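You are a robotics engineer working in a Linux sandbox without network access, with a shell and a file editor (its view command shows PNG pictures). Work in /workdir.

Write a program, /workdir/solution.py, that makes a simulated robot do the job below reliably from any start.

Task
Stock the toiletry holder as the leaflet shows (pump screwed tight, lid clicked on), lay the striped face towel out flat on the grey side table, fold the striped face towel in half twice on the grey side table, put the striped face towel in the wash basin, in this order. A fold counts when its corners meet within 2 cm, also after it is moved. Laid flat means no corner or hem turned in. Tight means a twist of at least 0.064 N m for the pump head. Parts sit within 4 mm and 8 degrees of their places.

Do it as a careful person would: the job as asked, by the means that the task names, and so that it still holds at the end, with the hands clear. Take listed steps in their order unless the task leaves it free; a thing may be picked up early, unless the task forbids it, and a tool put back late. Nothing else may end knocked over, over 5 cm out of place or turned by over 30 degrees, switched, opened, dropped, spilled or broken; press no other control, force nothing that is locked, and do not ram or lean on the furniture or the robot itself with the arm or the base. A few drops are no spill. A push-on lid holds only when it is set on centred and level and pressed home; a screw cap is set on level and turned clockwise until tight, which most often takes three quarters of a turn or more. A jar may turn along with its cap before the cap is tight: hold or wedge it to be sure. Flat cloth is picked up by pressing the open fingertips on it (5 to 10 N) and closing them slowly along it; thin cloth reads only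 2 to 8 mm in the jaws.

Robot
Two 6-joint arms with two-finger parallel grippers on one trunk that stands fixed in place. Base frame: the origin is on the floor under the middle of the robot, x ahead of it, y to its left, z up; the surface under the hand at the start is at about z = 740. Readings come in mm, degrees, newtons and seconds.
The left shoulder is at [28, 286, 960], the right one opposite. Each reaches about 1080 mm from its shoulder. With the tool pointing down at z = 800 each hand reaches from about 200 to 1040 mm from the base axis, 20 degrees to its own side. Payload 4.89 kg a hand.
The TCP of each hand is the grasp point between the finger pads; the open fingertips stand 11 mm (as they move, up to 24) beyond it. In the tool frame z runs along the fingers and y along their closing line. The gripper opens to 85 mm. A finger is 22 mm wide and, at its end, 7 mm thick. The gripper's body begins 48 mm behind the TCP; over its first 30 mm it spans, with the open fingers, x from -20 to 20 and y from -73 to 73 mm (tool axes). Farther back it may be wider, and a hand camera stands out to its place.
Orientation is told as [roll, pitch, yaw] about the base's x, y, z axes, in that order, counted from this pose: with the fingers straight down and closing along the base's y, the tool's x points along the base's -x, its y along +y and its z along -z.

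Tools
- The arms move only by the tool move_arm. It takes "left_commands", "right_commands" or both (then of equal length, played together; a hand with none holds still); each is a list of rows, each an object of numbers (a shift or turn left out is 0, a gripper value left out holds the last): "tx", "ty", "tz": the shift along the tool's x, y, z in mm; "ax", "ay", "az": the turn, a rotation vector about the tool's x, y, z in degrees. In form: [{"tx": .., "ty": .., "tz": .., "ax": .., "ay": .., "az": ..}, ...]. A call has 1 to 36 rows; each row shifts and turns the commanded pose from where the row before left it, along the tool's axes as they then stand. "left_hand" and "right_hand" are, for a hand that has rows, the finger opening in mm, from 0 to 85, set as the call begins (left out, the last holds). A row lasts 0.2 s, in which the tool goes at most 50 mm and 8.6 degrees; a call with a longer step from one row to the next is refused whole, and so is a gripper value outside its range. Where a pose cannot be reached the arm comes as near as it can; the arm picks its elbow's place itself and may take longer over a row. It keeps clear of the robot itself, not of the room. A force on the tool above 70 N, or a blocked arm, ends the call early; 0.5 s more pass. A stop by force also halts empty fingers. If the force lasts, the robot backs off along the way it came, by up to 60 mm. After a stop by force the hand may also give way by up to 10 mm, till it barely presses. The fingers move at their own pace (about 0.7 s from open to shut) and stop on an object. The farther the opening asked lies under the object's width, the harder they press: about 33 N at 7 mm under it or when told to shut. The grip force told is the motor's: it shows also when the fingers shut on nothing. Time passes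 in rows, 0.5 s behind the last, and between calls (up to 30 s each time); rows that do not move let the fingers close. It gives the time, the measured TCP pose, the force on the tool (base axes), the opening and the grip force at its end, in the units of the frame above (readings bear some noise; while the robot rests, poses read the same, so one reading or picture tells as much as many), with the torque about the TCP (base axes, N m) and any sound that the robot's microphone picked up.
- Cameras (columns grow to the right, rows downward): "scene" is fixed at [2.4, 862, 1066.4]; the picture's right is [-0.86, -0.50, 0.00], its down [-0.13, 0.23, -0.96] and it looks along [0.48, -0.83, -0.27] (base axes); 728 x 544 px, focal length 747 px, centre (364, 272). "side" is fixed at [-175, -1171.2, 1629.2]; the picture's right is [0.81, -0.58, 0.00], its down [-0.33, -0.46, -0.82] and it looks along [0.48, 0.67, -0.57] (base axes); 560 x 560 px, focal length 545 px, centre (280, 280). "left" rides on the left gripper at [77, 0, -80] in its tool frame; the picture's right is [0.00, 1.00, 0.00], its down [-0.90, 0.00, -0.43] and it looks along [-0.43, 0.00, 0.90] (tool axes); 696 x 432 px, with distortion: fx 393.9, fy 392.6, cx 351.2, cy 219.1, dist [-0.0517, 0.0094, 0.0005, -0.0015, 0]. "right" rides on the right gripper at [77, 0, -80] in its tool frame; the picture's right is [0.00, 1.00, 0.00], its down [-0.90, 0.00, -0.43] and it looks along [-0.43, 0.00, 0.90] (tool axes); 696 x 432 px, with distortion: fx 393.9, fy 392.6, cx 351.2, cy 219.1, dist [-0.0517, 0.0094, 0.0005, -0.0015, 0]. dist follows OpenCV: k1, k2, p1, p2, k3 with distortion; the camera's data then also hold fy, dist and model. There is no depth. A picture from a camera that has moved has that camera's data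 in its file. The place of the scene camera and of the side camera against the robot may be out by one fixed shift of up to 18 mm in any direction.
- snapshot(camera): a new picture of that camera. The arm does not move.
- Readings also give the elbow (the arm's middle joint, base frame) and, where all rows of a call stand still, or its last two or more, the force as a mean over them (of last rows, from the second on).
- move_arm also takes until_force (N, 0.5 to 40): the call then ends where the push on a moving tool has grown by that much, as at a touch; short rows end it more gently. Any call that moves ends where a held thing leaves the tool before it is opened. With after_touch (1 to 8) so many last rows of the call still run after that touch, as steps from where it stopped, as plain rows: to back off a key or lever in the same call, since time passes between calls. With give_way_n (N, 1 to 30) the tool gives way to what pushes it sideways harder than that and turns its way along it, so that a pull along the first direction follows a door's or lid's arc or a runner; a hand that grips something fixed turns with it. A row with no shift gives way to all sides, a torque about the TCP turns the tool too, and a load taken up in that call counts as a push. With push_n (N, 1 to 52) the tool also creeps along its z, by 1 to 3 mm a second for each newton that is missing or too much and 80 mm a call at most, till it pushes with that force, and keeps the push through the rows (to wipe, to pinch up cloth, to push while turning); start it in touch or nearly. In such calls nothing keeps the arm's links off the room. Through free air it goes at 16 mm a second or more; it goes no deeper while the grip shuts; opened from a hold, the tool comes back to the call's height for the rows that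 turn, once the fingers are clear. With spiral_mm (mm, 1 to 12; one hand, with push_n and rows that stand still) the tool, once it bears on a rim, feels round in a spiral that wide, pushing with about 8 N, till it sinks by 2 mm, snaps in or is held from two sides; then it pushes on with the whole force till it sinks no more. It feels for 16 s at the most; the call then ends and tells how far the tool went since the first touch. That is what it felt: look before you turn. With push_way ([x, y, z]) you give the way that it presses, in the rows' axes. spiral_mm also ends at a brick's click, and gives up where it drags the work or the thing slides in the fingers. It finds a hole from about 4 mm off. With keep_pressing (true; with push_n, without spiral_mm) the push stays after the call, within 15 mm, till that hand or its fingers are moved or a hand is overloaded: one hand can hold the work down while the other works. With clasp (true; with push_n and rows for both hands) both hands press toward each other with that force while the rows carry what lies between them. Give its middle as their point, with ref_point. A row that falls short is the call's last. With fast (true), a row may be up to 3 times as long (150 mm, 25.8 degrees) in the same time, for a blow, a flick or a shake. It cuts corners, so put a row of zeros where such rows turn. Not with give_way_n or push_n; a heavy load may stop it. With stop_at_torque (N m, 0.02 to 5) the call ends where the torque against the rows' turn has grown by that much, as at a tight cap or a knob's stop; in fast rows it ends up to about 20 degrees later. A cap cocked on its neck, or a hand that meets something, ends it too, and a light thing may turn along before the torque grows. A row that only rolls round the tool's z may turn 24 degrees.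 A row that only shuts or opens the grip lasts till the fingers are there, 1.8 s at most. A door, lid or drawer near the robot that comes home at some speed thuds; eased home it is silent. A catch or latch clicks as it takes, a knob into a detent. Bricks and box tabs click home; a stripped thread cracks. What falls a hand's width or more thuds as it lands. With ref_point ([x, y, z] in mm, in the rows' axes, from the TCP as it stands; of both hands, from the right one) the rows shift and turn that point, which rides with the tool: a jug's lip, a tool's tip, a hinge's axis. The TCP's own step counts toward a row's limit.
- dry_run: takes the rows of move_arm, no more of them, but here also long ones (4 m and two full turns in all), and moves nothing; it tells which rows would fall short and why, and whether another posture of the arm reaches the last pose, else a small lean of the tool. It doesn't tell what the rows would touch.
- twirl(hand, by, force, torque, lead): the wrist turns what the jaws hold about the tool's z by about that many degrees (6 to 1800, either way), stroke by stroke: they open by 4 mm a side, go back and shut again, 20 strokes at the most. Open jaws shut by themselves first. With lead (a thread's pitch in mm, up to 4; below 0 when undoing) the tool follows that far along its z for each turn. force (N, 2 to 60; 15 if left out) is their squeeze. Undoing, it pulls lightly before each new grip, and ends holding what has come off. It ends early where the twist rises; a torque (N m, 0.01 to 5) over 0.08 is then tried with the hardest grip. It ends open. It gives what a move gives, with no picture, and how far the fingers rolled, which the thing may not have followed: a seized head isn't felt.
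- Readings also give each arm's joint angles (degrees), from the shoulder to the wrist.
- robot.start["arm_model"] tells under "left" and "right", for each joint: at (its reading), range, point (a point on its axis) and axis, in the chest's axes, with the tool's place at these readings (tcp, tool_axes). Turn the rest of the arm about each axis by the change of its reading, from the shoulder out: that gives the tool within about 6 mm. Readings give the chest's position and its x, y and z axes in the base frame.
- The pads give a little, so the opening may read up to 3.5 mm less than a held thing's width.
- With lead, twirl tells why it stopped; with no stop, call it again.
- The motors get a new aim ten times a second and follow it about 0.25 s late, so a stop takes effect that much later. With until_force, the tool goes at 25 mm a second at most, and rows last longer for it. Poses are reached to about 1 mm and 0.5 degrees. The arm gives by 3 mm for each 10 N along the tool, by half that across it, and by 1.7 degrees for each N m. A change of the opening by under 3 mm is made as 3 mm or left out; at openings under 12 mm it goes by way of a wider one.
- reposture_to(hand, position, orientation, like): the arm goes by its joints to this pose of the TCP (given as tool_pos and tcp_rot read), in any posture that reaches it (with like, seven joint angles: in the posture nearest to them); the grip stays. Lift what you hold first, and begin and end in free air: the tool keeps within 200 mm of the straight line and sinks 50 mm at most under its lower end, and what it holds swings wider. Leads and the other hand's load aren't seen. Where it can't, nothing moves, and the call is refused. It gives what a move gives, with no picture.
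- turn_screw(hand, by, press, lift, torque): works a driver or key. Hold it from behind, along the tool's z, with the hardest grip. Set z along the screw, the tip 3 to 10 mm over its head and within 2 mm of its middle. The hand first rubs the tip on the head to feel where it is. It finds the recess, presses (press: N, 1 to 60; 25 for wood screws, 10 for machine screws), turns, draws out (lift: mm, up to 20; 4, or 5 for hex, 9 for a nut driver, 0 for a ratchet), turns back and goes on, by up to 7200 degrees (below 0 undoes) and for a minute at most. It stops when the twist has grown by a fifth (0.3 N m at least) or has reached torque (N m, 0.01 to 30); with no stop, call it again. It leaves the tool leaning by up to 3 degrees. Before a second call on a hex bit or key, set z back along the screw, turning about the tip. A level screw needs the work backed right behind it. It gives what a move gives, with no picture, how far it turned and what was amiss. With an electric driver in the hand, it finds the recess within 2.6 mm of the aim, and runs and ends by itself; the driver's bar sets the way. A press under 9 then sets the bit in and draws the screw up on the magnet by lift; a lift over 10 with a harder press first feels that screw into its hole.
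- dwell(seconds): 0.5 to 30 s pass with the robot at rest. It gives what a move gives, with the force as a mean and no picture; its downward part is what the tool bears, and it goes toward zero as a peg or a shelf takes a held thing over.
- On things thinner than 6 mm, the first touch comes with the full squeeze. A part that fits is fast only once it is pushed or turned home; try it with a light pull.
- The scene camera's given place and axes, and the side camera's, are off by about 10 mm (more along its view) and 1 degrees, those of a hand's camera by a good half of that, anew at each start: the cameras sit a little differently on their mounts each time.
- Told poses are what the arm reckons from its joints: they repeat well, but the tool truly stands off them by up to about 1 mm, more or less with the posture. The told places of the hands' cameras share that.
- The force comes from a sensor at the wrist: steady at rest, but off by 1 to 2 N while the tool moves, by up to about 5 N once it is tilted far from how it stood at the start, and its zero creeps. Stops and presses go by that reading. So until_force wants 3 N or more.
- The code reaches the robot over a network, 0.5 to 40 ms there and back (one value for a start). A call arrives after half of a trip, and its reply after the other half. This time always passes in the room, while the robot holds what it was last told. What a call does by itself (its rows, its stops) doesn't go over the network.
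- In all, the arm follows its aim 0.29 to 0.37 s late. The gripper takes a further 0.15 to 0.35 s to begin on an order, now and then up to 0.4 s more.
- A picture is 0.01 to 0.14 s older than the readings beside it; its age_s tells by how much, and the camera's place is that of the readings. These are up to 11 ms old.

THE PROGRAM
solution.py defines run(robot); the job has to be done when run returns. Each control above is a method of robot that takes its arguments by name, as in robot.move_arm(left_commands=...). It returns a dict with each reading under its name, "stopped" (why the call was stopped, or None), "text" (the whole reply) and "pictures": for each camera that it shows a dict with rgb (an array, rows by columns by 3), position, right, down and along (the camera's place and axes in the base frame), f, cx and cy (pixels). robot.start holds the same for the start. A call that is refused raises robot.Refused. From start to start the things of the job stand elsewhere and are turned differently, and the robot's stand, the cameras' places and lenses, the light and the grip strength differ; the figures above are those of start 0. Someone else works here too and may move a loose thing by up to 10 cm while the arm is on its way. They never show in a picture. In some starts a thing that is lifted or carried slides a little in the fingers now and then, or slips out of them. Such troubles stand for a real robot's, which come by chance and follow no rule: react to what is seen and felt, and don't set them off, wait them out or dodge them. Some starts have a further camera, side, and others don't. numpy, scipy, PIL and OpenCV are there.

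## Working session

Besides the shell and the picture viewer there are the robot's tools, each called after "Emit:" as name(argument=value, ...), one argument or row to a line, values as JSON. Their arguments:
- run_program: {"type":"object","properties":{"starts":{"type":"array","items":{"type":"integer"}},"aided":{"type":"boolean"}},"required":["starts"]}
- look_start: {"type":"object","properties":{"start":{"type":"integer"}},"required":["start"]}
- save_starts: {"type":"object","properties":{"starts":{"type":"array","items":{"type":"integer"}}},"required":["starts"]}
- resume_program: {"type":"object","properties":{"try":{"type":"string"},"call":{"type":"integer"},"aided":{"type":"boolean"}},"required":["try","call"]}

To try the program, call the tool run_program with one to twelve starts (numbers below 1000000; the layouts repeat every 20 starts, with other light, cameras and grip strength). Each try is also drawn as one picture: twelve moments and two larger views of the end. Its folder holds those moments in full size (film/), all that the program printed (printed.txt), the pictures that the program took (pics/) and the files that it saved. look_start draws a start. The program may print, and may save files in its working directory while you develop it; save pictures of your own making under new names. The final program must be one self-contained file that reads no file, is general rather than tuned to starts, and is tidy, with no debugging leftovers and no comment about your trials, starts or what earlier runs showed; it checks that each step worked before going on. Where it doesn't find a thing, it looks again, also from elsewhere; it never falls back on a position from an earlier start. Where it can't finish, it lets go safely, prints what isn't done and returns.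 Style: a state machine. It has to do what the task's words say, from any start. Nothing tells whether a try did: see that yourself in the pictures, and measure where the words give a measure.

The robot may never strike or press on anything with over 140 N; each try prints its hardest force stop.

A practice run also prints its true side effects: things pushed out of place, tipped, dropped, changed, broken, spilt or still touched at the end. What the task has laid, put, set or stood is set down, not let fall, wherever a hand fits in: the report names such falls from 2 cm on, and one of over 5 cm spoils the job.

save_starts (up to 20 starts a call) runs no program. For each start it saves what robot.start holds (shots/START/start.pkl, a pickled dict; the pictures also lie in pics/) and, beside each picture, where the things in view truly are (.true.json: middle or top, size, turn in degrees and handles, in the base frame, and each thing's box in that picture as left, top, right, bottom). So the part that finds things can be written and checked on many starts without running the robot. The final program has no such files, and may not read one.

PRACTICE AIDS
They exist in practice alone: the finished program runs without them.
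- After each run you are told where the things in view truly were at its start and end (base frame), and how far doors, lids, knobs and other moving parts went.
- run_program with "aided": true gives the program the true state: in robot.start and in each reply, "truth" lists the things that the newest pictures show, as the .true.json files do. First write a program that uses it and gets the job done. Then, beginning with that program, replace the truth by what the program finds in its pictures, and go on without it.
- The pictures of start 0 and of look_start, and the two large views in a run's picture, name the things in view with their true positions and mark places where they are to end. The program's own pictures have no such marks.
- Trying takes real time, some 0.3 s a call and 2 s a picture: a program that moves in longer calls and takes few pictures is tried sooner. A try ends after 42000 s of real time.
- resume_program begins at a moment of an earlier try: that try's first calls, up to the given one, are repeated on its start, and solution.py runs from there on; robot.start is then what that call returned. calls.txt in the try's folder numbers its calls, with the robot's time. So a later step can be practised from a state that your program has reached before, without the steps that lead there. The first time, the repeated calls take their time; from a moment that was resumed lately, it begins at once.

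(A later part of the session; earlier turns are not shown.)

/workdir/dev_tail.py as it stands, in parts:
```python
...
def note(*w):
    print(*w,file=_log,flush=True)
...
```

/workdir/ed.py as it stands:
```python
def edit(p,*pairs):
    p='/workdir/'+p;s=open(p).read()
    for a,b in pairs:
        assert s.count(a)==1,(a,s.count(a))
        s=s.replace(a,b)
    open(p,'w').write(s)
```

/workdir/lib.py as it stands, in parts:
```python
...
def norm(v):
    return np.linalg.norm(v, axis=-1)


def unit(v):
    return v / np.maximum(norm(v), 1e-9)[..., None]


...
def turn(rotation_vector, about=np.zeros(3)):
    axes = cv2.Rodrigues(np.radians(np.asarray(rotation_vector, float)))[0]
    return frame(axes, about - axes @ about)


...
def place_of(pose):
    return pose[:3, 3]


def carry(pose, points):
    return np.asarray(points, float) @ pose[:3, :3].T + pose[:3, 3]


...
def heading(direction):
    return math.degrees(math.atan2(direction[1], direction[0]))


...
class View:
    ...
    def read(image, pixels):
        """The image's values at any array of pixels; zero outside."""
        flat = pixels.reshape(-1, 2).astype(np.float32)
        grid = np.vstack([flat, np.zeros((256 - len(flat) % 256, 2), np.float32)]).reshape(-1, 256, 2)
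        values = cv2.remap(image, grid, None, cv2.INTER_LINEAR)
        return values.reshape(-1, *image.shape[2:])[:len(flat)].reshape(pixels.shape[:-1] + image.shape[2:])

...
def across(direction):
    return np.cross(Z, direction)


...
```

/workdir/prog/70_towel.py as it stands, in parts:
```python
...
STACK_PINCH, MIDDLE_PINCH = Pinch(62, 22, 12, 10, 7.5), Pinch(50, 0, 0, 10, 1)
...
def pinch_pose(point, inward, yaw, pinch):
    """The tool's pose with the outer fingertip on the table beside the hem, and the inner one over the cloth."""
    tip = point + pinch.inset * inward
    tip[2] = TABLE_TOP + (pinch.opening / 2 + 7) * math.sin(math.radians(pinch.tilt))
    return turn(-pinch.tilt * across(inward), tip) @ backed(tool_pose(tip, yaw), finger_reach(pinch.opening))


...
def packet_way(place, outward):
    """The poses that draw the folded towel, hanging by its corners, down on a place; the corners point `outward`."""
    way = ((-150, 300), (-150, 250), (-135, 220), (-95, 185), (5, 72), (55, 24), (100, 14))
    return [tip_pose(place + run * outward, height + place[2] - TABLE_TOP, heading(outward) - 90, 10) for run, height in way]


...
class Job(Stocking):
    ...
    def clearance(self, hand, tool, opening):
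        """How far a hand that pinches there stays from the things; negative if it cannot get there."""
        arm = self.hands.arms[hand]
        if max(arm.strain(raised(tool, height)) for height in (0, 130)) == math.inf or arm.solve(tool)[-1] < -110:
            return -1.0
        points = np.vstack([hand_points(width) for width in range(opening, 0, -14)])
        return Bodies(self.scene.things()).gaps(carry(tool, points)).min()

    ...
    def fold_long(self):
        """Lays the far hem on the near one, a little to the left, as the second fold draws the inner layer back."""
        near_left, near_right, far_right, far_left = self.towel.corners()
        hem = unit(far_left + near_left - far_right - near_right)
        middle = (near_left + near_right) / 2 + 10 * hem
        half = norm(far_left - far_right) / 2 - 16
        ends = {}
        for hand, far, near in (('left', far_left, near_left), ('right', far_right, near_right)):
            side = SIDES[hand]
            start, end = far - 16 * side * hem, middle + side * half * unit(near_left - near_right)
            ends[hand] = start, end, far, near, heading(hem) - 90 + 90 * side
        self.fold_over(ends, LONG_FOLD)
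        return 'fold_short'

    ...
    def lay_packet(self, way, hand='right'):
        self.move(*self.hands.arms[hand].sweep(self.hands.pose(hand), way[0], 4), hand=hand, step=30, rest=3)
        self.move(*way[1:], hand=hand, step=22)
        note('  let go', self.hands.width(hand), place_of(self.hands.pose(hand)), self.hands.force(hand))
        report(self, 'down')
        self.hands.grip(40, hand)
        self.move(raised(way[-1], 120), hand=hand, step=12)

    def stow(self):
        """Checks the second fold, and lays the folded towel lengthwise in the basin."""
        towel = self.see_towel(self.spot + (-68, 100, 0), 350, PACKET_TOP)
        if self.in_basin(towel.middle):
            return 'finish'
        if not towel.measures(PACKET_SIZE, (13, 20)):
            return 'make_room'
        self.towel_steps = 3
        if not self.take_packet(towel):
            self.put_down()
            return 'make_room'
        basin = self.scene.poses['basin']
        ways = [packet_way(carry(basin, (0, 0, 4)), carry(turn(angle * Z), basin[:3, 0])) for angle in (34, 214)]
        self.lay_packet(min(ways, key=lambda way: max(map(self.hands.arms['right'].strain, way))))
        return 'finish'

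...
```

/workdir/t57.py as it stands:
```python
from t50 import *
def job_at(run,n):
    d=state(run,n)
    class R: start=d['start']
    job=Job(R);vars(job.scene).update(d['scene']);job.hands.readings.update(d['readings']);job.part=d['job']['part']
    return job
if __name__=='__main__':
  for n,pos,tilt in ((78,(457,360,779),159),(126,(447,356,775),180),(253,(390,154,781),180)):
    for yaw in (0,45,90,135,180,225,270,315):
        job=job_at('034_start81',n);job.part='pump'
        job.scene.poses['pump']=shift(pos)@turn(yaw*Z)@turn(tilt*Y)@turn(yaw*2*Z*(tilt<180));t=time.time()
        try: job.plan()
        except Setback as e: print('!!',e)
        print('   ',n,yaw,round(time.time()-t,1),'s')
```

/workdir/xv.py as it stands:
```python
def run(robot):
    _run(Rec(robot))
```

```bash
cd /workdir && cat prog/00_head.py prog/40_robot.py prog/50_plan.py prog/80_run.py
```

```text
"""Stocks the toiletry holder, lays the face towel flat, folds it twice and puts it in the basin.

Lengths are in mm, angles in degrees and forces in N. A pose is a 4 x 4 matrix in the base frame.
"""
import collections
import contextlib
import functools
import itertools
import math

import cv2
import numpy as np
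from scipy.ndimage import gaussian_filter1d, minimum_filter1d
from scipy.optimize import least_squares
from scipy.spatial.transform import Rotation


# ---------------------------------------------------------------------------------------------
# Geometry
# ---------------------------------------------------------------------------------------------

X, Y, Z = np.eye(3)


def vec(*values):
    return np.array(values, float)


def norm(v):
    return np.linalg.norm(v, axis=-1)


def unit(v):
    return v / np.maximum(norm(v), 1e-9)[..., None]


def frame(axes=np.eye(3), origin=(0, 0, 0)):
    pose = np.eye(4)
    pose[:3, :3], pose[:3, 3] = axes, origin
    return pose


def shift(offset):
    return frame(origin=offset)


def turn(rotation_vector, about=np.zeros(3)):
    axes = cv2.Rodrigues(np.radians(np.asarray(rotation_vector, float)))[0]
    return frame(axes, about - axes @ about)


def inverse(pose):
    return frame(pose[:3, :3].T, -pose[:3, :3].T @ pose[:3, 3])


def place_of(pose):
    return pose[:3, 3]


def carry(pose, points):
    return np.asarray(points, float) @ pose[:3, :3].T + pose[:3, 3]


def turn_between(first, second):
    """The rotation vector, in the first pose's axes, that leads to the second pose's axes."""
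    return np.degrees(Rotation.from_matrix(first[:3, :3].T @ second[:3, :3]).as_rotvec())


def angle_between(u, v):
    return math.degrees(math.acos(np.clip(unit(u) @ unit(v), -1, 1)))


def heading(direction):
    return math.degrees(math.atan2(direction[1], direction[0]))


def wrapped(angle):
    return (angle + 180) % 360 - 180


def tool_pose(position, yaw=0.0, pitch=0.0):
    """With no yaw and pitch, the fingers point down and close along the base's y."""
    return shift(position) @ turn(yaw * Z) @ turn((180 + pitch) * Y)


# ---------------------------------------------------------------------------------------------
# The robot
# ---------------------------------------------------------------------------------------------

HANDS = ('left', 'right')
STILL = {'tx': 0.0}
WRIST_RADIUS = 58.0


class Setback(Exception):
    """A step did not go as planned."""


class Arm:
    """The kinematics of an arm in its usual posture, with the elbow and the wrist up."""

    def __init__(self, model, chest, tool):
        real = norm(np.array(model['axis'])) > 0.5
        self.rest, self.range = np.array(model['at'])[real], np.array(model['range'])[real]
        self.points = carry(chest, model['point'])[real]
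        self.axes = unit(np.array(model['axis'])[real] @ chest[:3, :3].T)
        self.tool = tool

    def forward(self, angles):
        """The tool's pose, and a point on each joint's axis and its direction."""
        pose, points, axes = np.eye(4), [], []
        for point, axis, angle in zip(self.points, self.axes, angles - self.rest):
            points.append(carry(pose, point))
            axes.append(pose[:3, :3] @ axis)
            pose = pose @ turn(axis * angle, point)
        return pose @ self.tool, np.array(points), np.array(axes)

    def solve(self, goal):
        """The joint angles for a pose of the tool, whatever their ranges; None if the arm is too short."""
        angles = self.rest.copy()
        angles[-1] -= heading(self.tool[:3, :3].T @ goal[:3, 0] + self.tool[:3, :3].T @ np.cross(goal[:3, 1], -Z))
        for _ in range(25):
            pose, points, axes = self.forward(angles)
            twist = cv2.Rodrigues(goal[:3, :3] @ pose[:3, :3].T)[0][:, 0]
            miss = np.concatenate([place_of(goal) - place_of(pose), 200 * twist])
            if norm(miss) < 0.5:
                angles[-1] = wrapped(angles[-1])
                return angles
            effect = np.vstack([np.cross(axes, place_of(pose) - points).T, 200 * axes.T])
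            step = np.degrees(np.linalg.solve(effect.T @ effect + 50 * np.eye(6), effect.T @ miss))
            angles += step * min(1, 25 / np.abs(step).max())
        return None

    def strain(self, pose):
        """A cost that grows toward the limits of the arm; infinite beyond them."""
        angles = self.solve(pose)
        if angles is None:
            return math.inf
        room = np.minimum(angles - self.range[:, 0], self.range[:, 1] - angles)
        elbow, wrist, hand = angles[2:5]
        near_trunk = norm(carry(pose, [(0, 0, -242), (85, 0, -90)])[:, :2]).min() < 260
        near_shoulder = elbow > 157.5 or elbow > 128 and wrist < 112 - (157.5 - elbow) * 0.8
        if room.min() < 3 or elbow < 12 or not 18 < hand < 162 or near_trunk or near_shoulder:
            return math.inf
        return np.sum(np.maximum(1 - room / 15, 0)) + max(30 - elbow, 0) / 10 + ((hand - 90) / 60) ** 4

    def wrist_gap(self, bodies, pose):
        """How near the wrist and the forearm come to the bodies; 25 if they stay farther off."""
        angles = self.solve(pose)
        if angles is None:
            return 25.0
        elbow, *wrist = self.forward(angles)[1][2:]
        line = [wrist[0] + 150 * unit(elbow - wrist[0]), *wrist]
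        points = np.vstack([np.linspace(first, last, 6) for first, last in zip(line, line[1:])])
        return bodies.gaps(points, WRIST_RADIUS + 25).min() - WRIST_RADIUS

    def sweep(self, start, goal, count):
        """Poses along the straight line, turned the way that keeps the wrist within its range."""
        first, last = self.solve(start), self.solve(goal)
        poses = []
        for part in np.linspace(0, 1, count + 1)[1:-1]:
            if first is None or last is None:
                axes = (start @ turn(part * turn_between(start, goal)))[:3, :3]
            else:
                axes = self.forward(first + part * (last - first))[0][:3, :3]
            poses.append(frame(axes, place_of(start) + part * (place_of(goal) - place_of(start))))
        return poses + [goal]


class Hands:
    """Moves the hands through poses, and keeps the last readings."""

    def __init__(self, robot):
        self.robot, self.readings = robot, dict(robot.start)
        chest = frame(np.transpose(robot.start['chest axes']), robot.start['chest position'])
        self.arms = {hand: Arm(robot.start['arm_model'][hand], chest, self.pose(hand)) for hand in HANDS}
        self.mounts, self.gains = dict.fromkeys(HANDS), dict.fromkeys(HANDS, 1.0)
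        self.albums = {hand: [] for hand in HANDS}
        self.sounds = ''

    def pose(self, hand='left'):
        axes = Rotation.from_euler('xyz', self.readings[hand + '_tcp_rot'], degrees=True).as_matrix()
        return frame(axes, self.readings[hand + '_tool_pos']) @ turn(180 * Y)

    def width(self, hand='left'):
        return self.readings[hand + '_grip_width']

    def force(self, hand='left'):
        return np.array(self.readings[hand + '_ft_force'], float)

    def moment(self, hand='left'):
        return np.array(self.readings[hand + '_moment'], float)

    def wrist(self, hand='left'):
        return self.readings[hand + '_joint angles'][-1]

    def holders(self):
        """The hands that have something in their jaws."""
        return [hand for hand in HANDS if self.width(hand) > 1 and self.readings[hand + '_grip_force'] > 1]

    def send(self, rows, opening=None, **options):
        """Plays each hand's rows; returns why they were stopped, or None."""
        if opening is not None:
            options.update({hand + '_hand': float(np.clip(opening, 0, 85)) for hand in rows})
        for first in range(0, len(next(iter(rows.values()))), 36):
            commands = {hand + '_commands': steps[first:first + 36] for hand, steps in rows.items()}
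            reply = self.robot.move_arm(**commands, **options)
            self.readings.update(reply)
            self.sounds += str(reply.get('heard', ''))
            if reply['stopped'] or 'out of reach' in reply['text']:
                return reply['stopped'] or 'out of reach'
        return None

    def follow(self, ways, step=45.0, twist=8.0, rest=0, **options):
        """Takes each hand through its poses, in rows of at most `step` mm and `twist` degrees."""
        now, rows = {hand: self.pose(hand) for hand in ways}, {hand: [] for hand in ways}
        for goals in zip(*ways.values()):
            legs = {hand: (place_of(goal) - place_of(now[hand]), turn_between(now[hand], goal))
                    for hand, goal in zip(ways, goals)}
            count = math.ceil(max(max(norm(way) / step, norm(spin) / twist, 1) for way, spin in legs.values()))
            for hand, (way, spin) in legs.items():
                for _ in range(count):
                    move = now[hand][:3, :3].T @ way / count
                    rows[hand].append(dict(zip(('tx', 'ty', 'tz', 'ax', 'ay', 'az'), map(float, (*move, *spin / count)))))
                    now[hand] = now[hand] @ shift(move) @ turn(spin / count)
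        return self.send({hand: steps + [STILL] * rest for hand, steps in rows.items()}, **options)

    def go(self, *poses, hand='left', **options):
        return self.follow({hand: poses}, **options)

    def grip(self, opening, hand='left'):
        self.send({hand: [STILL]}, opening)
        return self.width(hand)

    def arrived(self, pose, hand='left'):
        now = self.pose(hand)
        return norm(place_of(now) - place_of(pose)) < 5 and norm(turn_between(now, pose)) < 3

    def snapshot(self, hand='left'):
        picture = self.robot.snapshot(camera=hand)['pictures'][hand]
        return View(picture, self.pose(hand), self.width(hand), self.mounts[hand]).balanced(self.gains[hand])

    def calibrate(self, hand, views):
        """Sets a camera's white balance, and improves its known mount until that rests on a dozen pictures."""
        if not self.albums[hand]:
            self.gains[hand] = white_balance(views)
            views = [view.balanced(self.gains[hand]) for view in views]
        if len(self.albums[hand]) < 12:
            self.albums[hand] += views
            self.mounts[hand] = calibrate(self.albums[hand])
            for view in views:
                view.mount = self.mounts[hand]


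def viewpoint(target, distance, yaw, pitch):
    """The tool's pose from which its camera sees the target a little above the picture's middle."""
    axes = tool_pose((0, 0, 0), yaw, pitch)[:3, :3]
    return frame(axes, target - axes @ (vec(77, 0, -80) + distance * vec(-0.29, 0, 0.957)))


# ---------------------------------------------------------------------------------------------
# Planning how to take a part and where to bring it
# ---------------------------------------------------------------------------------------------

# In the leaflet's order: what a part sits on, where it is set on, how far it has gone in by then,
# the turns that look alike, and how much farther it goes when it is fastened.
Seat = collections.namedtuple('Seat', 'parent offset depth turns travel')
ANY_TURN = range(0, 360, 15)
SEATS = {
    'bottle': Seat('holder', vec(-80, 0, 8.5), 27, range(0, 360, 90), 0),
    'pump': Seat('bottle', vec(0, 0, 75.5), 7, ANY_TURN, 5.3),
    'dish': Seat('holder', vec(-5, 0, 8.5), 6, (0, 180), 0),
    'soap': Seat('dish', vec(0, 0, 12), 6, (0, 180), 0),
    'beaker': Seat('holder', vec(74, 0, 8.5), 22, ANY_TURN, 0),
    'lid': Seat('beaker', vec(0, 0, 63), 7, ANY_TURN, 1),
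}

# Where a part may be held: the height on its axis, its width there, the hand's yaws and pitches about
# that point, and how far the fingertips go past it.
Hold = collections.namedtuple('Hold', 'height width yaws pitches bites')
SLIGHT = (0, 10, -10, 20, -20, 30, -30)
STEEP = (0, 15, -15, 30, -30, 45, -45, 55, -55, 65, -65)
ACROSS = (90, -90, 75, -75, 105, -105)
FROM_BELOW = (130, -130, 145, -145)
HOLDS = {
    'bottle': [Hold(56, 40, range(0, 360, 90), STEEP, (12,))],
    'pump': [Hold(10, 29, ANY_TURN, STEEP, (7, 4))],
    'dish': [Hold(13, 80, (0, 180), SLIGHT, (5, 3)), Hold(13, 52, (90, 270), SLIGHT, (5, 3))],
    'soap': [Hold(13, 68, (0, 180), SLIGHT, (5, 3)), Hold(13, 42, (90, 270), SLIGHT, (5, 3))],
    'beaker': [Hold(56, 47, ANY_TURN, STEEP, (12,))],
    'lid': [Hold(6, 55, ANY_TURN, SLIGHT, (4, 2))],
}

# More holds, which will do for moving a part to a handier place.
SHIFTING_HOLDS = {
    'bottle': [Hold(38, 40, range(0, 360, 90), ACROSS, (8,))],
    'pump': [Hold(9, 29, ANY_TURN, ACROSS + FROM_BELOW, (7, 4)), Hold(-18, 6, ANY_TURN, ACROSS, (7,))],
    'dish': [Hold(13, 52, (90, 270), (40, -40, 50, -50), (3,))],
    'soap': [Hold(13, width, (yaw, yaw + 180), (40, -40, 50, -50), (3,)) for width, yaw in ((68, 0), (42, 90))],
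    'beaker': [Hold(35, 47, ANY_TURN, ACROSS, (8,))],
    'lid': [Hold(8, 55, ANY_TURN, (30, -30, 40, -40), (-1,))],
}

# `tool` is the tool's pose in the part's frame.
Grasp = collections.namedtuple('Grasp', 'cost tool width opening')

BACK_OFF = 55.0
STARTING_TURN = 30.0  # the pump is turned so far on to its thread before it is let go


@functools.lru_cache(maxsize=None)
def hand_points(opening):
    """Points all over the hand, close together on the fingers."""
    points = []
    for x, y, z, hx, hy, hz, corner, _, _ in hand_shape(opening).prisms:
        step = 5 if z + hz > -12 else 14
        outline = ring(hx, hy, corner, step)[0]
        points += [outline + (x, y, level) for level in np.linspace(z - hz, z + hz, 2 + int(hz / step))]
    return np.vstack(points)


def tightness(gaps):
    """A cost that grows as gaps get small; infinite where one is closed."""
    return math.inf if np.min(gaps) < 1 else np.sum(np.maximum(1 - gaps / 10, 0) ** 2) * 3


def crowding(bodies, poses, opening):
    return tightness(np.min([bodies.gaps(carry(pose, hand_points(round(opening)))) for pose in poses], 0))


def backed(tool, distance):
    return tool @ shift(-distance * Z)


def raised(pose, height):
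    return shift(height * Z) @ pose


def lean(tool):
    return angle_between(tool[:3, 2], -Z)


def pose_cost(arm, bodies, tool, width, opening):
    """How awkward it is to bring the open hand to a pose and to close it there."""
    cost = 0.0
    for more in (lambda: crowding(bodies, [tool], width) / 2,
                 lambda: crowding(bodies, [backed(tool, d) for d in (0, 20, BACK_OFF)], opening) / 2,
                 lambda: max(arm.strain(pose) for pose in (tool, backed(tool, BACK_OFF), raised(tool, BACK_OFF))),
                 lambda: tightness(arm.wrist_gap(bodies, raised(tool, -8)) / 2)):
        cost += more() if cost < math.inf else 0
    return cost


def grasps_on(name, pose, holds):
    """All the ways to hold a part in which the hand touches it with its pads alone."""
    shape, upward = SHAPES[name], pose[2, :3]
    for hold in holds:
        phase = heading(upward) if hold.yaws is ANY_TURN and upward[2] < 0.99 else 0
        for yaw, pitch, bite in itertools.product(hold.yaws, hold.pitches, hold.bites):
            tool = tool_pose(hold.height * Z, phase + yaw, pitch) @ shift((bite - finger_reach(hold.width)) * Z)
            if lean(pose @ tool) > 65 or shape.distance(carry(tool, hand_points(hold.width + 2))).min() < 0.2:
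                continue
            yield Grasp((hold.bites[0] - bite) * 0.15 + (pitch / 60) ** 2, tool, hold.width, min(hold.width + 20, 85))


def seat_poses(name, parent):
    return [parent @ shift(SEATS[name].offset) @ turn(angle * Z) for angle in SEATS[name].turns]


def picks_of(arm, bodies, name, pose, holds, shunned=()):
    """The grasps that can be made on a part where it lies, each with its least and its whole cost."""
    def least(grasp):
        tool = pose @ grasp.tool
        return grasp.cost + (lean(tool) / 35) ** 2 + sum(2 for other in shunned if norm(turn_between(other, tool)) < 20)

    for grasp in sorted(grasps_on(name, pose, holds), key=least):
        more, opening = min((pose_cost(arm, bodies, pose @ grasp.tool, grasp.width, opening) + 0.04 * (grasp.opening - opening), opening)
                            for opening in {grasp.opening, min(grasp.width + 10, 85)})
        if more < math.inf:
            yield least(grasp), grasp._replace(cost=least(grasp) + more, opening=opening)


def plan_move(arm, bodies, pose, picks, goals, twist=0.0):
    """The cost, the grasp and the goal of the easiest move that ends with a clockwise twist."""
    best = (math.inf, None, None)
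    for least, grasp in picks:
        if least > best[0] - 0.15:
            break
        wrist = arm.solve(pose @ grasp.tool)[-1]
        for goal in goals:
            cost = grasp.cost + (lean(goal @ grasp.tool) / 35) ** 2
            if cost > best[0] - 0.1 or lean(goal @ grasp.tool) > 70:
                continue
            tools = [goal @ turn(-angle * Z) @ grasp.tool for angle in sorted({0, twist})]
            cost += max(pose_cost(arm, bodies, tool, grasp.width, min(grasp.width + 10, 85)) for tool in tools)
            if cost < best[0]:
                wrists = [arm.solve(tool)[-1] for tool in tools]
                cost += abs(wrists[0] - wrist) / 600
                if cost < best[0] and np.ptp(wrists) < 180:
                    best = (cost, grasp, goal)
    return best


def on_its_head(pose):
    return angle_between(pose[:3, 2], Z) > 135


def handy_places(bodies, name, pose, board):
    """Poses in which the part could rest on the board, well clear of everything else; the best first.

    A part that stands on its head is laid on its side.
    """
    shape = SHAPES[name]
    lying = angle_between(pose[:3, 2], Z) > 60
    resting = turn(90 * Y) if on_its_head(pose) else frame(pose[:3, :3]) if lying else turn(heading(pose[:3, 0]) * Z)
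    resting = resting @ shift(-shape.middle)
    resting = raised(resting, -carry(resting, shape.shell(0, 400))[:, 2].min())
    spots = [carry(board, (x, y, 0)) for x in range(-120, 121, 20) for y in range(-80, 81, 20)]
    circle = ring(1, 1, 1, 0.4)[0]
    rooms = [sum(bodies.gaps(spot + radius * circle + 14 * Z).min() > 4 for radius in range(5, 90, 5))
             - 30 * (bodies.gaps(spot + np.vstack([radius * circle for radius in (5, 20, 35)]) + 14 * Z).min() < 4)
             + min(spot[0] - 440, 0) / 15 for spot in spots]
    chosen = []
    for k in np.argsort(rooms)[::-1]:
        if len(chosen) < 3 and all(norm(spots[k] - spot) > 45 for spot in chosen):
            chosen.append(spots[k])
    outward = -heading(resting[:3, 2]) if lying else 0
    places = [shift(spot) @ turn((outward + yaw) * Z) @ resting
              for spot in chosen for yaw in (90, -90, 45, -45, 0, 135, -135, 180)]
    return [place for place in places if bodies.gaps(carry(raised(place, 6), shape.shell(0, 400))).min() > 3]


# ---------------------------------------------------------------------------------------------
# Running the states
# ---------------------------------------------------------------------------------------------

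MOST_STATES = 300
MOST_SETBACKS = 12  # in one state, with one part


def run(robot):
    job, state, setbacks = Job(robot), 'map_table', collections.Counter()
    for _ in range(MOST_STATES):
        try:
            state = getattr(job, state)()
        except Exception as trouble:  # a setback, a refused call, or a picture that makes no sense
            print(f'{state}: {trouble}')
            if state != 'recover':
                job.failed = state
            state = 'recover'
            setbacks[job.failed, job.part] += 1
        if state in ('done', 'stuck') or max(setbacks.values(), default=0) > MOST_SETBACKS:
            break
    if state == 'done':
        print('The job is done.')
        return
    for step in (job.put_down, job.restore_basin, job.park):
            step()
    print('Not done: ' + '; '.join(job.undone()) + '.')
```

```bash
cd /workdir && cat prog/35_cloth.py; cat t66.py t65.py t64.py
```

```text
# ---------------------------------------------------------------------------------------------
# The towel's outline
# ---------------------------------------------------------------------------------------------

TOWEL_LENGTH, TOWEL_WIDTH = 418.0, 278.0
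CLOTH_TOP, FOLDED_TOP, PACKET_TOP = TABLE_TOP + 3, TABLE_TOP + 10, TABLE_TOP + 16
FOLDED_SIZE, PACKET_SIZE = (141, 421), (147, 202)  # the yellow outline, folded once and twice
STRIPE_NOTCH = 7.0  # how far the outline dips in at the end of a white stripe

# A point of the outline, the direction into the cloth, and whether it is a corner that lies flat and free.
Tip = collections.namedtuple('Tip', 'place inward plain')


def yellowness(view):
    red, green, blue = np.moveaxis(cv2.GaussianBlur(view.rgb.astype(np.float32), (0, 0), 0.7), 2, 0)
    return np.clip(((green - blue) / (red + 20) - 0.24) * 8 + 0.5, 0, 1) * (red > 0.9 * green)


def disc(diameter):
    return cv2.getStructuringElement(cv2.MORPH_ELLIPSE, (diameter, diameter))


def across(direction):
    return np.cross(Z, direction)


def bridged(mask, gap):
    """The mask with its gaps closed, the contour of its largest piece, and the area of that piece's hull."""
    mask = cv2.morphologyEx(np.pad(mask, 40), cv2.MORPH_CLOSE, disc(gap))[40:-40, 40:-40]
    contours, _ = cv2.findContours(mask, cv2.RETR_EXTERNAL, cv2.CHAIN_APPROX_NONE)
    contour = max(contours, key=cv2.contourArea, default=np.zeros((1, 1, 2), np.int32))
    return mask, contour, cv2.contourArea(cv2.convexHull(contour))


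class Loop:
    """A closed line: points a millimetre apart, anticlockwise."""

    def __init__(self, points):
        closed = np.vstack([points, points[:1]])
        run = np.cumsum(norm(closed - np.vstack([points[:1], points])))
        even = np.column_stack([np.interp(np.arange(0, run[-1] + 0.5), run, axis) for axis in closed.T])
        self.points = gaussian_filter1d(even, 1.5, axis=0, mode='wrap')

    def stretch(self, index, first, last):
        return self.points[np.arange(index + first, index + last) % len(self.points)]

    def nearest(self, point):
        return int(norm((self.points - point)[:, :2]).argmin())

    def wedge(self, index, reach):
        """The direction inward at a point, and the angle that the line makes there."""
        before, after = (unit(self.stretch(index, *ends).mean(0) - self.points[index])
                         for ends in ((-reach, -8), (8, reach)))
        inward = unit(across(after - before))
        return inward, angle_between(before, inward) + angle_between(after, inward)

    def corner(self, index):
        """Where the straight stretches before and after a point meet."""
        sides = [self.stretch(index, *ends)[:, :2] for ends in ((-40, -7), (7, 40))]
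        normals = np.array([np.linalg.svd(side - side.mean(0))[2][1] for side in sides])
        levels = [normal @ side.mean(0) for normal, side in zip(normals, sides)]
        pull = 1e-3 * np.eye(2)
        place = np.linalg.solve(normals.T @ normals + pull, normals.T @ levels + pull @ self.points[index, :2])
        return vec(*place, self.points[index, 2])


class Outline(Loop):
    """The towel's outline on a level plane. It is `whole` if the pictures show all of it."""

    def __init__(self, views, area, height):
        origin, size = vec(*area[0], 0), np.subtract(*area[::-1]).astype(int)
        cells = np.moveaxis(np.indices((*size, 1)), 0, -1)[:, :, 0]
        share = map_of(views, height, yellowness, (origin + cells).astype(np.float32))
        yellow = cv2.morphologyEx((share > 0.65).astype(np.uint8), cv2.MORPH_OPEN, disc(3))
        mask, contour, extent = bridged(yellow, 61)
        finer = bridged(yellow, 35)
        if height == CLOTH_TOP and finer[2] > extent - 150:
            mask, contour, _ = finer

        def placed(line):
            return origin + np.column_stack([line[:, 0, 1], line[:, 0, 0], np.full(len(line), height)])

        super().__init__(placed(contour))
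        self.hull = Loop(placed(contour[np.sort(cv2.convexHull(contour, returnPoints=False)[:, 0])]))
        unseen = cv2.dilate(np.isnan(share).astype(np.uint8), disc(7))
        self.area = cv2.contourArea(contour)
        self.whole = self.area > 8000 and not unseen[contour[:, 0, 1], contour[:, 0, 0]].any()
        self.middle, self.views = (self.points.min(0) + self.points.max(0)) / 2, views
        depth = cv2.distanceTransform(mask, cv2.DIST_L2, 3)
        self.core = origin + (*np.unravel_index(depth.argmax(), depth.shape), height)

    def tip(self, point):
        index = self.nearest(point)
        (inward, angle), corner = self.wedge(index, 30), self.corner(index)
        rays = np.array([turn(way * Z)[:3, :3] @ inward for way in range(-39, 40, 3)])
        fan = corner + 7 * inward + np.arange(32)[:, None, None] * rays
        yellow, shades = (map_of(self.views, 0, feature, fan) for feature in (yellowness, brightness))
        plain = abs(angle - 98) < 18 and norm(corner - self.points[index]) < 6 and yellow.min() > 0.8 and np.ptp(shades) < 0.7
        return Tip(corner if plain else self.points[index], inward, bool(plain))

    def tips(self):
        """The places where the outline stands out sharply."""
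        angles = np.array([self.hull.wedge(index, 22)[1] for index in range(len(self.hull.points))])
        sharpest = (angles == minimum_filter1d(angles, 41, mode='wrap')) & (angles < 145)
        return [self.tip(point) for point in self.hull.points[sharpest]]

    def corners(self):
        """The corners of a four-sided outline: near left, near right, far right, far left."""
        slant = (cv2.minAreaRect(self.points[:, :2].astype(np.float32))[2] + 45) % 90 - 45
        return np.array([self.corner(int((self.points @ turn((slant + way) * Z)[:3, 0]).argmax()))
                         for way in (135, -135, -45, 45)])

    def size(self):
        return sorted(cv2.minAreaRect(self.points[:, :2].astype(np.float32))[1])

    def measures(self, size, slack):
        """Whether the outline is a rectangle of about that size."""
        fitting = np.all(np.abs(np.subtract(self.size(), size)) < slack)
        return self.whole and fitting and self.area > 0.83 * np.prod(self.size())

    def unevenness(self):
        """How far the outline strays from that of the towel lying flat, at the most."""
        ideal = ring(TOWEL_WIDTH / 2, TOWEL_LENGTH / 2, 0, 1)[0]
        corners = self.corners()
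        pose = shift(corners.mean(0)) @ turn(heading(corners[2:].sum(0) - corners[:2].sum(0)) * Z)
        beyond = (np.abs(carry(inverse(pose), self.points)[:, :2]) - (TOWEL_WIDTH / 2, TOWEL_LENGTH / 2)).max(1)
        missed = norm(carry(pose, ideal)[::2, None] - self.hull.points).min(1)
        return max(beyond.max(), -beyond.min() - STRIPE_NOTCH, missed.max())
from t57 import *
from f2h import C,tips
import re,glob,sys
np.set_printoptions(suppress=True,precision=1,linewidth=220)
ims=[];E=[]
for run in sorted(glob.glob(f'runs/{sys.argv[1]}_*')):
    name=run[5:];N=open(run+'/notes.txt').read().replace('np.float64','');L={d['n']:d for d in map(json.loads,open(run+'/log.jsonl'))}
    S=[(m[1],int(m[2]),m.start()) for m in re.finditer(r'== (\w+) \w+ (\d+)',N)]
    k=[i for i,s in enumerate(S) if s[0]=='fold_long']
    if not k: continue
    k=k[0];job=job_at(name,S[k][1]);s=state(name,S[k][1])
    D=[d for d in devlib.load(name) if S[k][1]<d['n']<=S[k+1][1]][-2:]
    l=N[:S[k][2]].split('\n')[-2];seen=np.c_[np.array(eval(l[l.index('[['):l.index(']]')+2])),[743]*4]
    hem=unit(seen[0]-seen[1]);out=[]
    mv=[n for n in range(S[k][1]+1,S[k+1][1]+1) if L[n]['name']=='move_arm']
    for d,mate in zip(D,seen[:2]):
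        v=job.scene.without_leaflet(View(d['pic'],rpy_pose(d['reading'],d['cam']),d['reading'][d['cam']+'_grip_width'],s['mounts'][d['cam']]))
        o=job.outline([v]);guess=mate+18*X;c=o.corner(o.nearest(guess+8*(SIDES[d['cam']]*hem-X)))
        now=C(L[mv[-4]]);t=now[norm(now-guess).argmin()];end=C(L[mv[-1]]);t1=end[norm(now-guess).argmin()]
        out+=[(c-mate)@hem,(c-t)@hem,(t1-mate)@hem,(c-t1)@hem]
        if len(ims)<6:
            im=np.ascontiguousarray(v.rgb[:,:,::-1]);cv2.circle(im,tuple(v.project(c).astype(int)),3,(0,0,255),-1);ims.append(im)
    E.append(out);print(name,np.array(out))
print(np.mean(E,0),np.std(E,0))
cv2.imwrite('v/m.png',cv2.resize(grid(ims,2),None,fx=.6,fy=.6,interpolation=cv2.INTER_AREA))
import json,re,sys,glob,numpy as np
from f2h import *
np.set_printoptions(suppress=True,precision=0,linewidth=220)
for run in sorted(glob.glob(f'runs/{sys.argv[1]}_*')):
    N=open(run+'/notes.txt').read().replace('np.float64','');L={d['n']:d for d in map(json.loads,open(run+'/log.jsonl'))}
    S=[(m[1],int(m[2]),m.start()) for m in re.finditer(r'== (\w+) \w+ (\d+)',N)]
    k=[i for i,s in enumerate(S) if s[0]=='fold_long']
    if not k: continue
    k=k[0]
    def at(n):
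        while True:
            try: return C(L[n])
            except Exception: n-=1
    c0=at(S[k][1]);order=[np.argmax(c0[:,:2]@w) for w in((-1,1),(1,1),(1,-1),(-1,-1))]
    c0=c0[order];u=c0[0]-c0[3];u[2]=0;u/=np.linalg.norm(u);R=np.array([[u[1],-u[0],0],u])
    l=N[:S[k][2]].split('\n')[-2];seen=np.array(eval(l[l.index('[['):l.index(']]')+2]))[[0,3,2,1]]
    print(run[5:],'flat',((c0-c0[0])@R.T)[1:].ravel(),'seen-true',((np.c_[seen,[0]*4]-c0)@R.T).ravel())
    mv=[n for n in range(S[k][1]+1,S[k+1][1]+1) if L[n]['name']=='move_arm']
    for lab,n in (('pinched',mv[-5]),('over',mv[-4]),('down',mv[-3]),('fold1',mv[-1]),('fold2',S[k+2][1])):
        c=at(n)[order];d=(c-c[0])@R.T
        if lab in('pinched','down'):
            t=[(tips(L[n]['reply'],h)-c[i])@R.T for h,i in(('left',1),('right',2))];ex=f'tip-corner {t[0]} {t[1]}'
        else: ex=''
        if lab!='over': print('    ',lab,'bottom moved',(c[0]-c0[0])@R.T,'L0',d[1],'L1-top',d[2]-d[3],'top',d[3],ex)
from t57 import *
for st in (91,98,101,96,100,102):
    run=f'034_start{st}' if st<92 else f'035_start{st}'
    N=open(f'runs/{run}/notes.txt').read().replace('np.float64','').split('\n')
    n=[int(l.split()[3]) for l in N if l.startswith('== stow')]
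    job=job_at(run,n[0]);sc=job.scene
    k=[i for i,l in enumerate(N) if l.startswith('== stow')][0]
    C=np.c_[eval(N[k+1][N[k+1].index('[['):N[k+1].index(']]')+2]),[756]*4]
    arm=job.hands.arms['right'];basin=sc.poses['basin'];pinch=STACK_PINCH
    inward=carry(turn(42*Z),unit(C[1]-C[0]))
    print(st,'range',arm.range.round().tolist() if st==91 else '')
    for flip in (0,180):
        tool=pinch_pose(C[0]-3*across(inward),inward,heading(inward)+90-flip,pinch)
        for h in (0,130):
            p=raised(tool,h);print('  flip',flip,h,arm.solve(p).round(),round(arm.strain(p),2),norm(carry(p,[(0,0,-242),(85,0,-90)])[:,:2]).round())
        pts=np.vstack([hand_points(w) for w in range(62,0,-14)])
        print('     gap',Bodies(sc.things()).gaps(carry(tool,pts)).min().round(),arm.wrist_gap(sc.bodies(),tool))
    for a in (34,214):
      for dx in (0,15,30,45):
        way=packet_way(carry(basin,(dx,0,4)),carry(turn(a*Z),basin[:3,0]))
        print('  way',a,dx,[round(float(arm.strain(p)),1) for p in way],arm.solve(way[0 if a==34 else -1]).round())
        if max(map(arm.strain,way))<.3: break
```

```bash
cd /workdir && export OMP_NUM_THREADS=1 OPENBLAS_NUM_THREADS=1 && python - <<'E'
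from ed import edit
edit('prog/70_towel.py',
("""        ways = [packet_way(carry(basin, (0, 0, 4)), carry(turn(angle * Z), basin[:3, 0])) for angle in (34, 214)]
        self.lay_packet(min(ways, key=lambda way: max(map(self.hands.arms['right'].strain, way))))
""","""        ways = [packet_way(carry(basin, (ahead, 0, 4)), carry(turn(angle * Z), basin[:3, 0]))
                for angle in (214, 34) for ahead in (0, 10, 20, 30)]
        note('  ways', [round(max(map(self.hands.arms['right'].strain, way)), 1) for way in ways])
        self.lay_packet(min(ways, key=lambda way: max(1, *map(self.hands.arms['right'].strain, way))))
"""),
("middle = (near_left + near_right) / 2 + 10 * hem","middle = (near_left + near_right) / 2 + 8 * hem"))
edit('prog/40_robot.py',
("near_trunk = norm(carry(pose, [(0, 0, -242), (85, 0, -90)])[:, :2]).min() < 260",
 "near_trunk = np.any(norm(carry(pose, [(0, 0, -242), (85, 0, -90)])[:, :2]) < (260, 220))"))
E
./build.sh dev_tail.py x.py xv.py; cat > t67.py <<'E'
from t57 import *
import glob
for run in sorted(glob.glob('runs/03[45]_*')):
    run=run[5:]
    N=open(f'runs/{run}/notes.txt').read().replace('np.float64','').split('\n')
    n=[int(l.split()[3]) for l in N if l.startswith('== stow')]
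    if not n: continue
    job=job_at(run,n[0]);sc=job.scene
    k=[i for i,l in enumerate(N) if l.startswith('== stow')][0]
    C=np.c_[eval(N[k+1][N[k+1].index('[['):N[k+1].index(']]')+2]),[756]*4]
    arm=job.hands.arms['right'];basin=sc.poses['basin'];pinch=STACK_PINCH;cl=[]
    for a in (42,49,56,63):
        inward=carry(turn(a*Z),unit(C[1]-C[0]))
        cl.append(round(job.clearance('right',pinch_pose(C[0]-3*across(inward),inward,heading(inward)+90,pinch),62)))
    W=[round(float(max(map(arm.strain,packet_way(carry(basin,(dx,0,4)),carry(turn(a*Z),basin[:3,0]))))),1) for a in (214,34) for dx in (0,10,20,30)]
    print(run,cl,place_of(basin).round(),round(heading(basin[:3,0])),W)
E
python t67.py
```

```text
034_start82 [25, 25, 25, 25] [ 491. -394.  741.] 1 [0.0, 0.0, 0.0, 0.0, 0.0, 0.0, 0.0, 0.0]
034_start83 [25, 25, 25, 25] [ 516. -417.  740.] -1 [0.0, 0.0, 0.0, 0.0, 0.0, 0.0, 0.0, 0.0]
034_start84 [25, 25, 25, 25] [ 644. -431.  741.] 0 [0.0, 0.0, 0.0, 0.0, 0.0, 0.0, 0.0, 0.0]
034_start85 [25, 25, 25, 25] [ 519. -315.  740.] 0 [0.0, 0.0, 0.0, 0.0, 0.0, 0.0, 0.0, 0.0]
034_start86 [25, 25, 25, 25] [ 507. -313.  741.] 0 [0.0, 0.0, 0.0, 0.0, 0.0, 0.0, 0.0, 0.0]
034_start87 [25, 25, 25, 25] [ 566. -407.  740.] 0 [0.0, 0.0, 0.0, 0.0, 0.0, 0.0, 0.0, 0.0]
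034_start88 [25, 25, 25, 25] [ 534. -395.  740.] 0 [0.0, 0.0, 0.0, 0.0, 0.0, 0.0, 0.0, 0.0]
034_start89 [25, 25, 25, 25] [ 572. -316.  740.] 0 [0.0, 0.0, 0.0, 0.0, 0.0, 0.0, 0.0, 0.0]
034_start90 [25, 25, 25, 25] [ 548. -305.  740.] 0 [0.0, 0.0, 0.0, 0.0, 0.0, 0.0, 0.0, 0.0]
034_start91 [25, 25, 25, 25] [ 406. -347.  741.] 0 [inf, inf, 0.6, 0.5, inf, inf, inf, inf]
035_start100 [25, 25, 25, 25] [ 444. -444.  741.] 0 [0.6, 0.4, 0.2, 0.0, 0.0, 0.0, 0.0, 0.0]
035_start101 [25, 25, 25, 25] [ 479. -449.  740.] 0 [0.1, 0.0, 0.0, 0.0, 0.0, 0.0, 0.0, 0.0]
035_start102 [25, 25, 25, 25] [ 490. -394.  740.] 0 [0.0, 0.0, 0.0, 0.0, 0.0, 0.0, 0.0, 0.0]
035_start103 [25, 25, 25, 25] [ 512. -426.  740.] 0 [0.0, 0.0, 0.0, 0.0, 0.0, 0.0, 0.0, 0.0]
035_start92 [25, 25, 25, 25] [ 521. -366.  739.] 0 [0.0, 0.0, 0.0, 0.0, 0.0, 0.0, 0.0, 0.0]
035_start93 [25, 25, 25, 25] [ 511. -359.  740.] -1 [0.0, 0.0, 0.0, 0.0, 0.0, 0.0, 0.0, 0.0]
035_start94 [25, 25, 25, 25] [ 569. -324.  740.] 0 [0.0, 0.0, 0.0, 0.0, 0.0, 0.0, 0.0, 0.0]
035_start95 [25, 25, 25, 25] [ 523. -428.  740.] 0 [0.0, 0.0, 0.0, 0.0, 0.0, 0.0, 0.0, 0.0]
035_start96 [25, 25, 25, 25] [ 585. -338.  740.] 0 [0.0, 0.0, 0.0, 0.0, 0.0, 0.0, 0.0, 0.0]
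035_start97 [25, 25, 25, 25] [ 597. -378.  740.] 0 [0.0, 0.0, 0.0, 0.0, 0.0, 0.0, 0.0, 0.0]
035_start98 [25, 25, 25, 25] [ 419. -417.  740.] 0 [inf, 0.6, 0.4, 0.3, inf, 0.0, 0.0, 0.0]
035_start99 [25, 25, 25, 25] [ 525. -310.  740.] 0 [0.0, 0.0, 0.0, 0.0, 0.0, 0.0, 0.0, 0.0]
```

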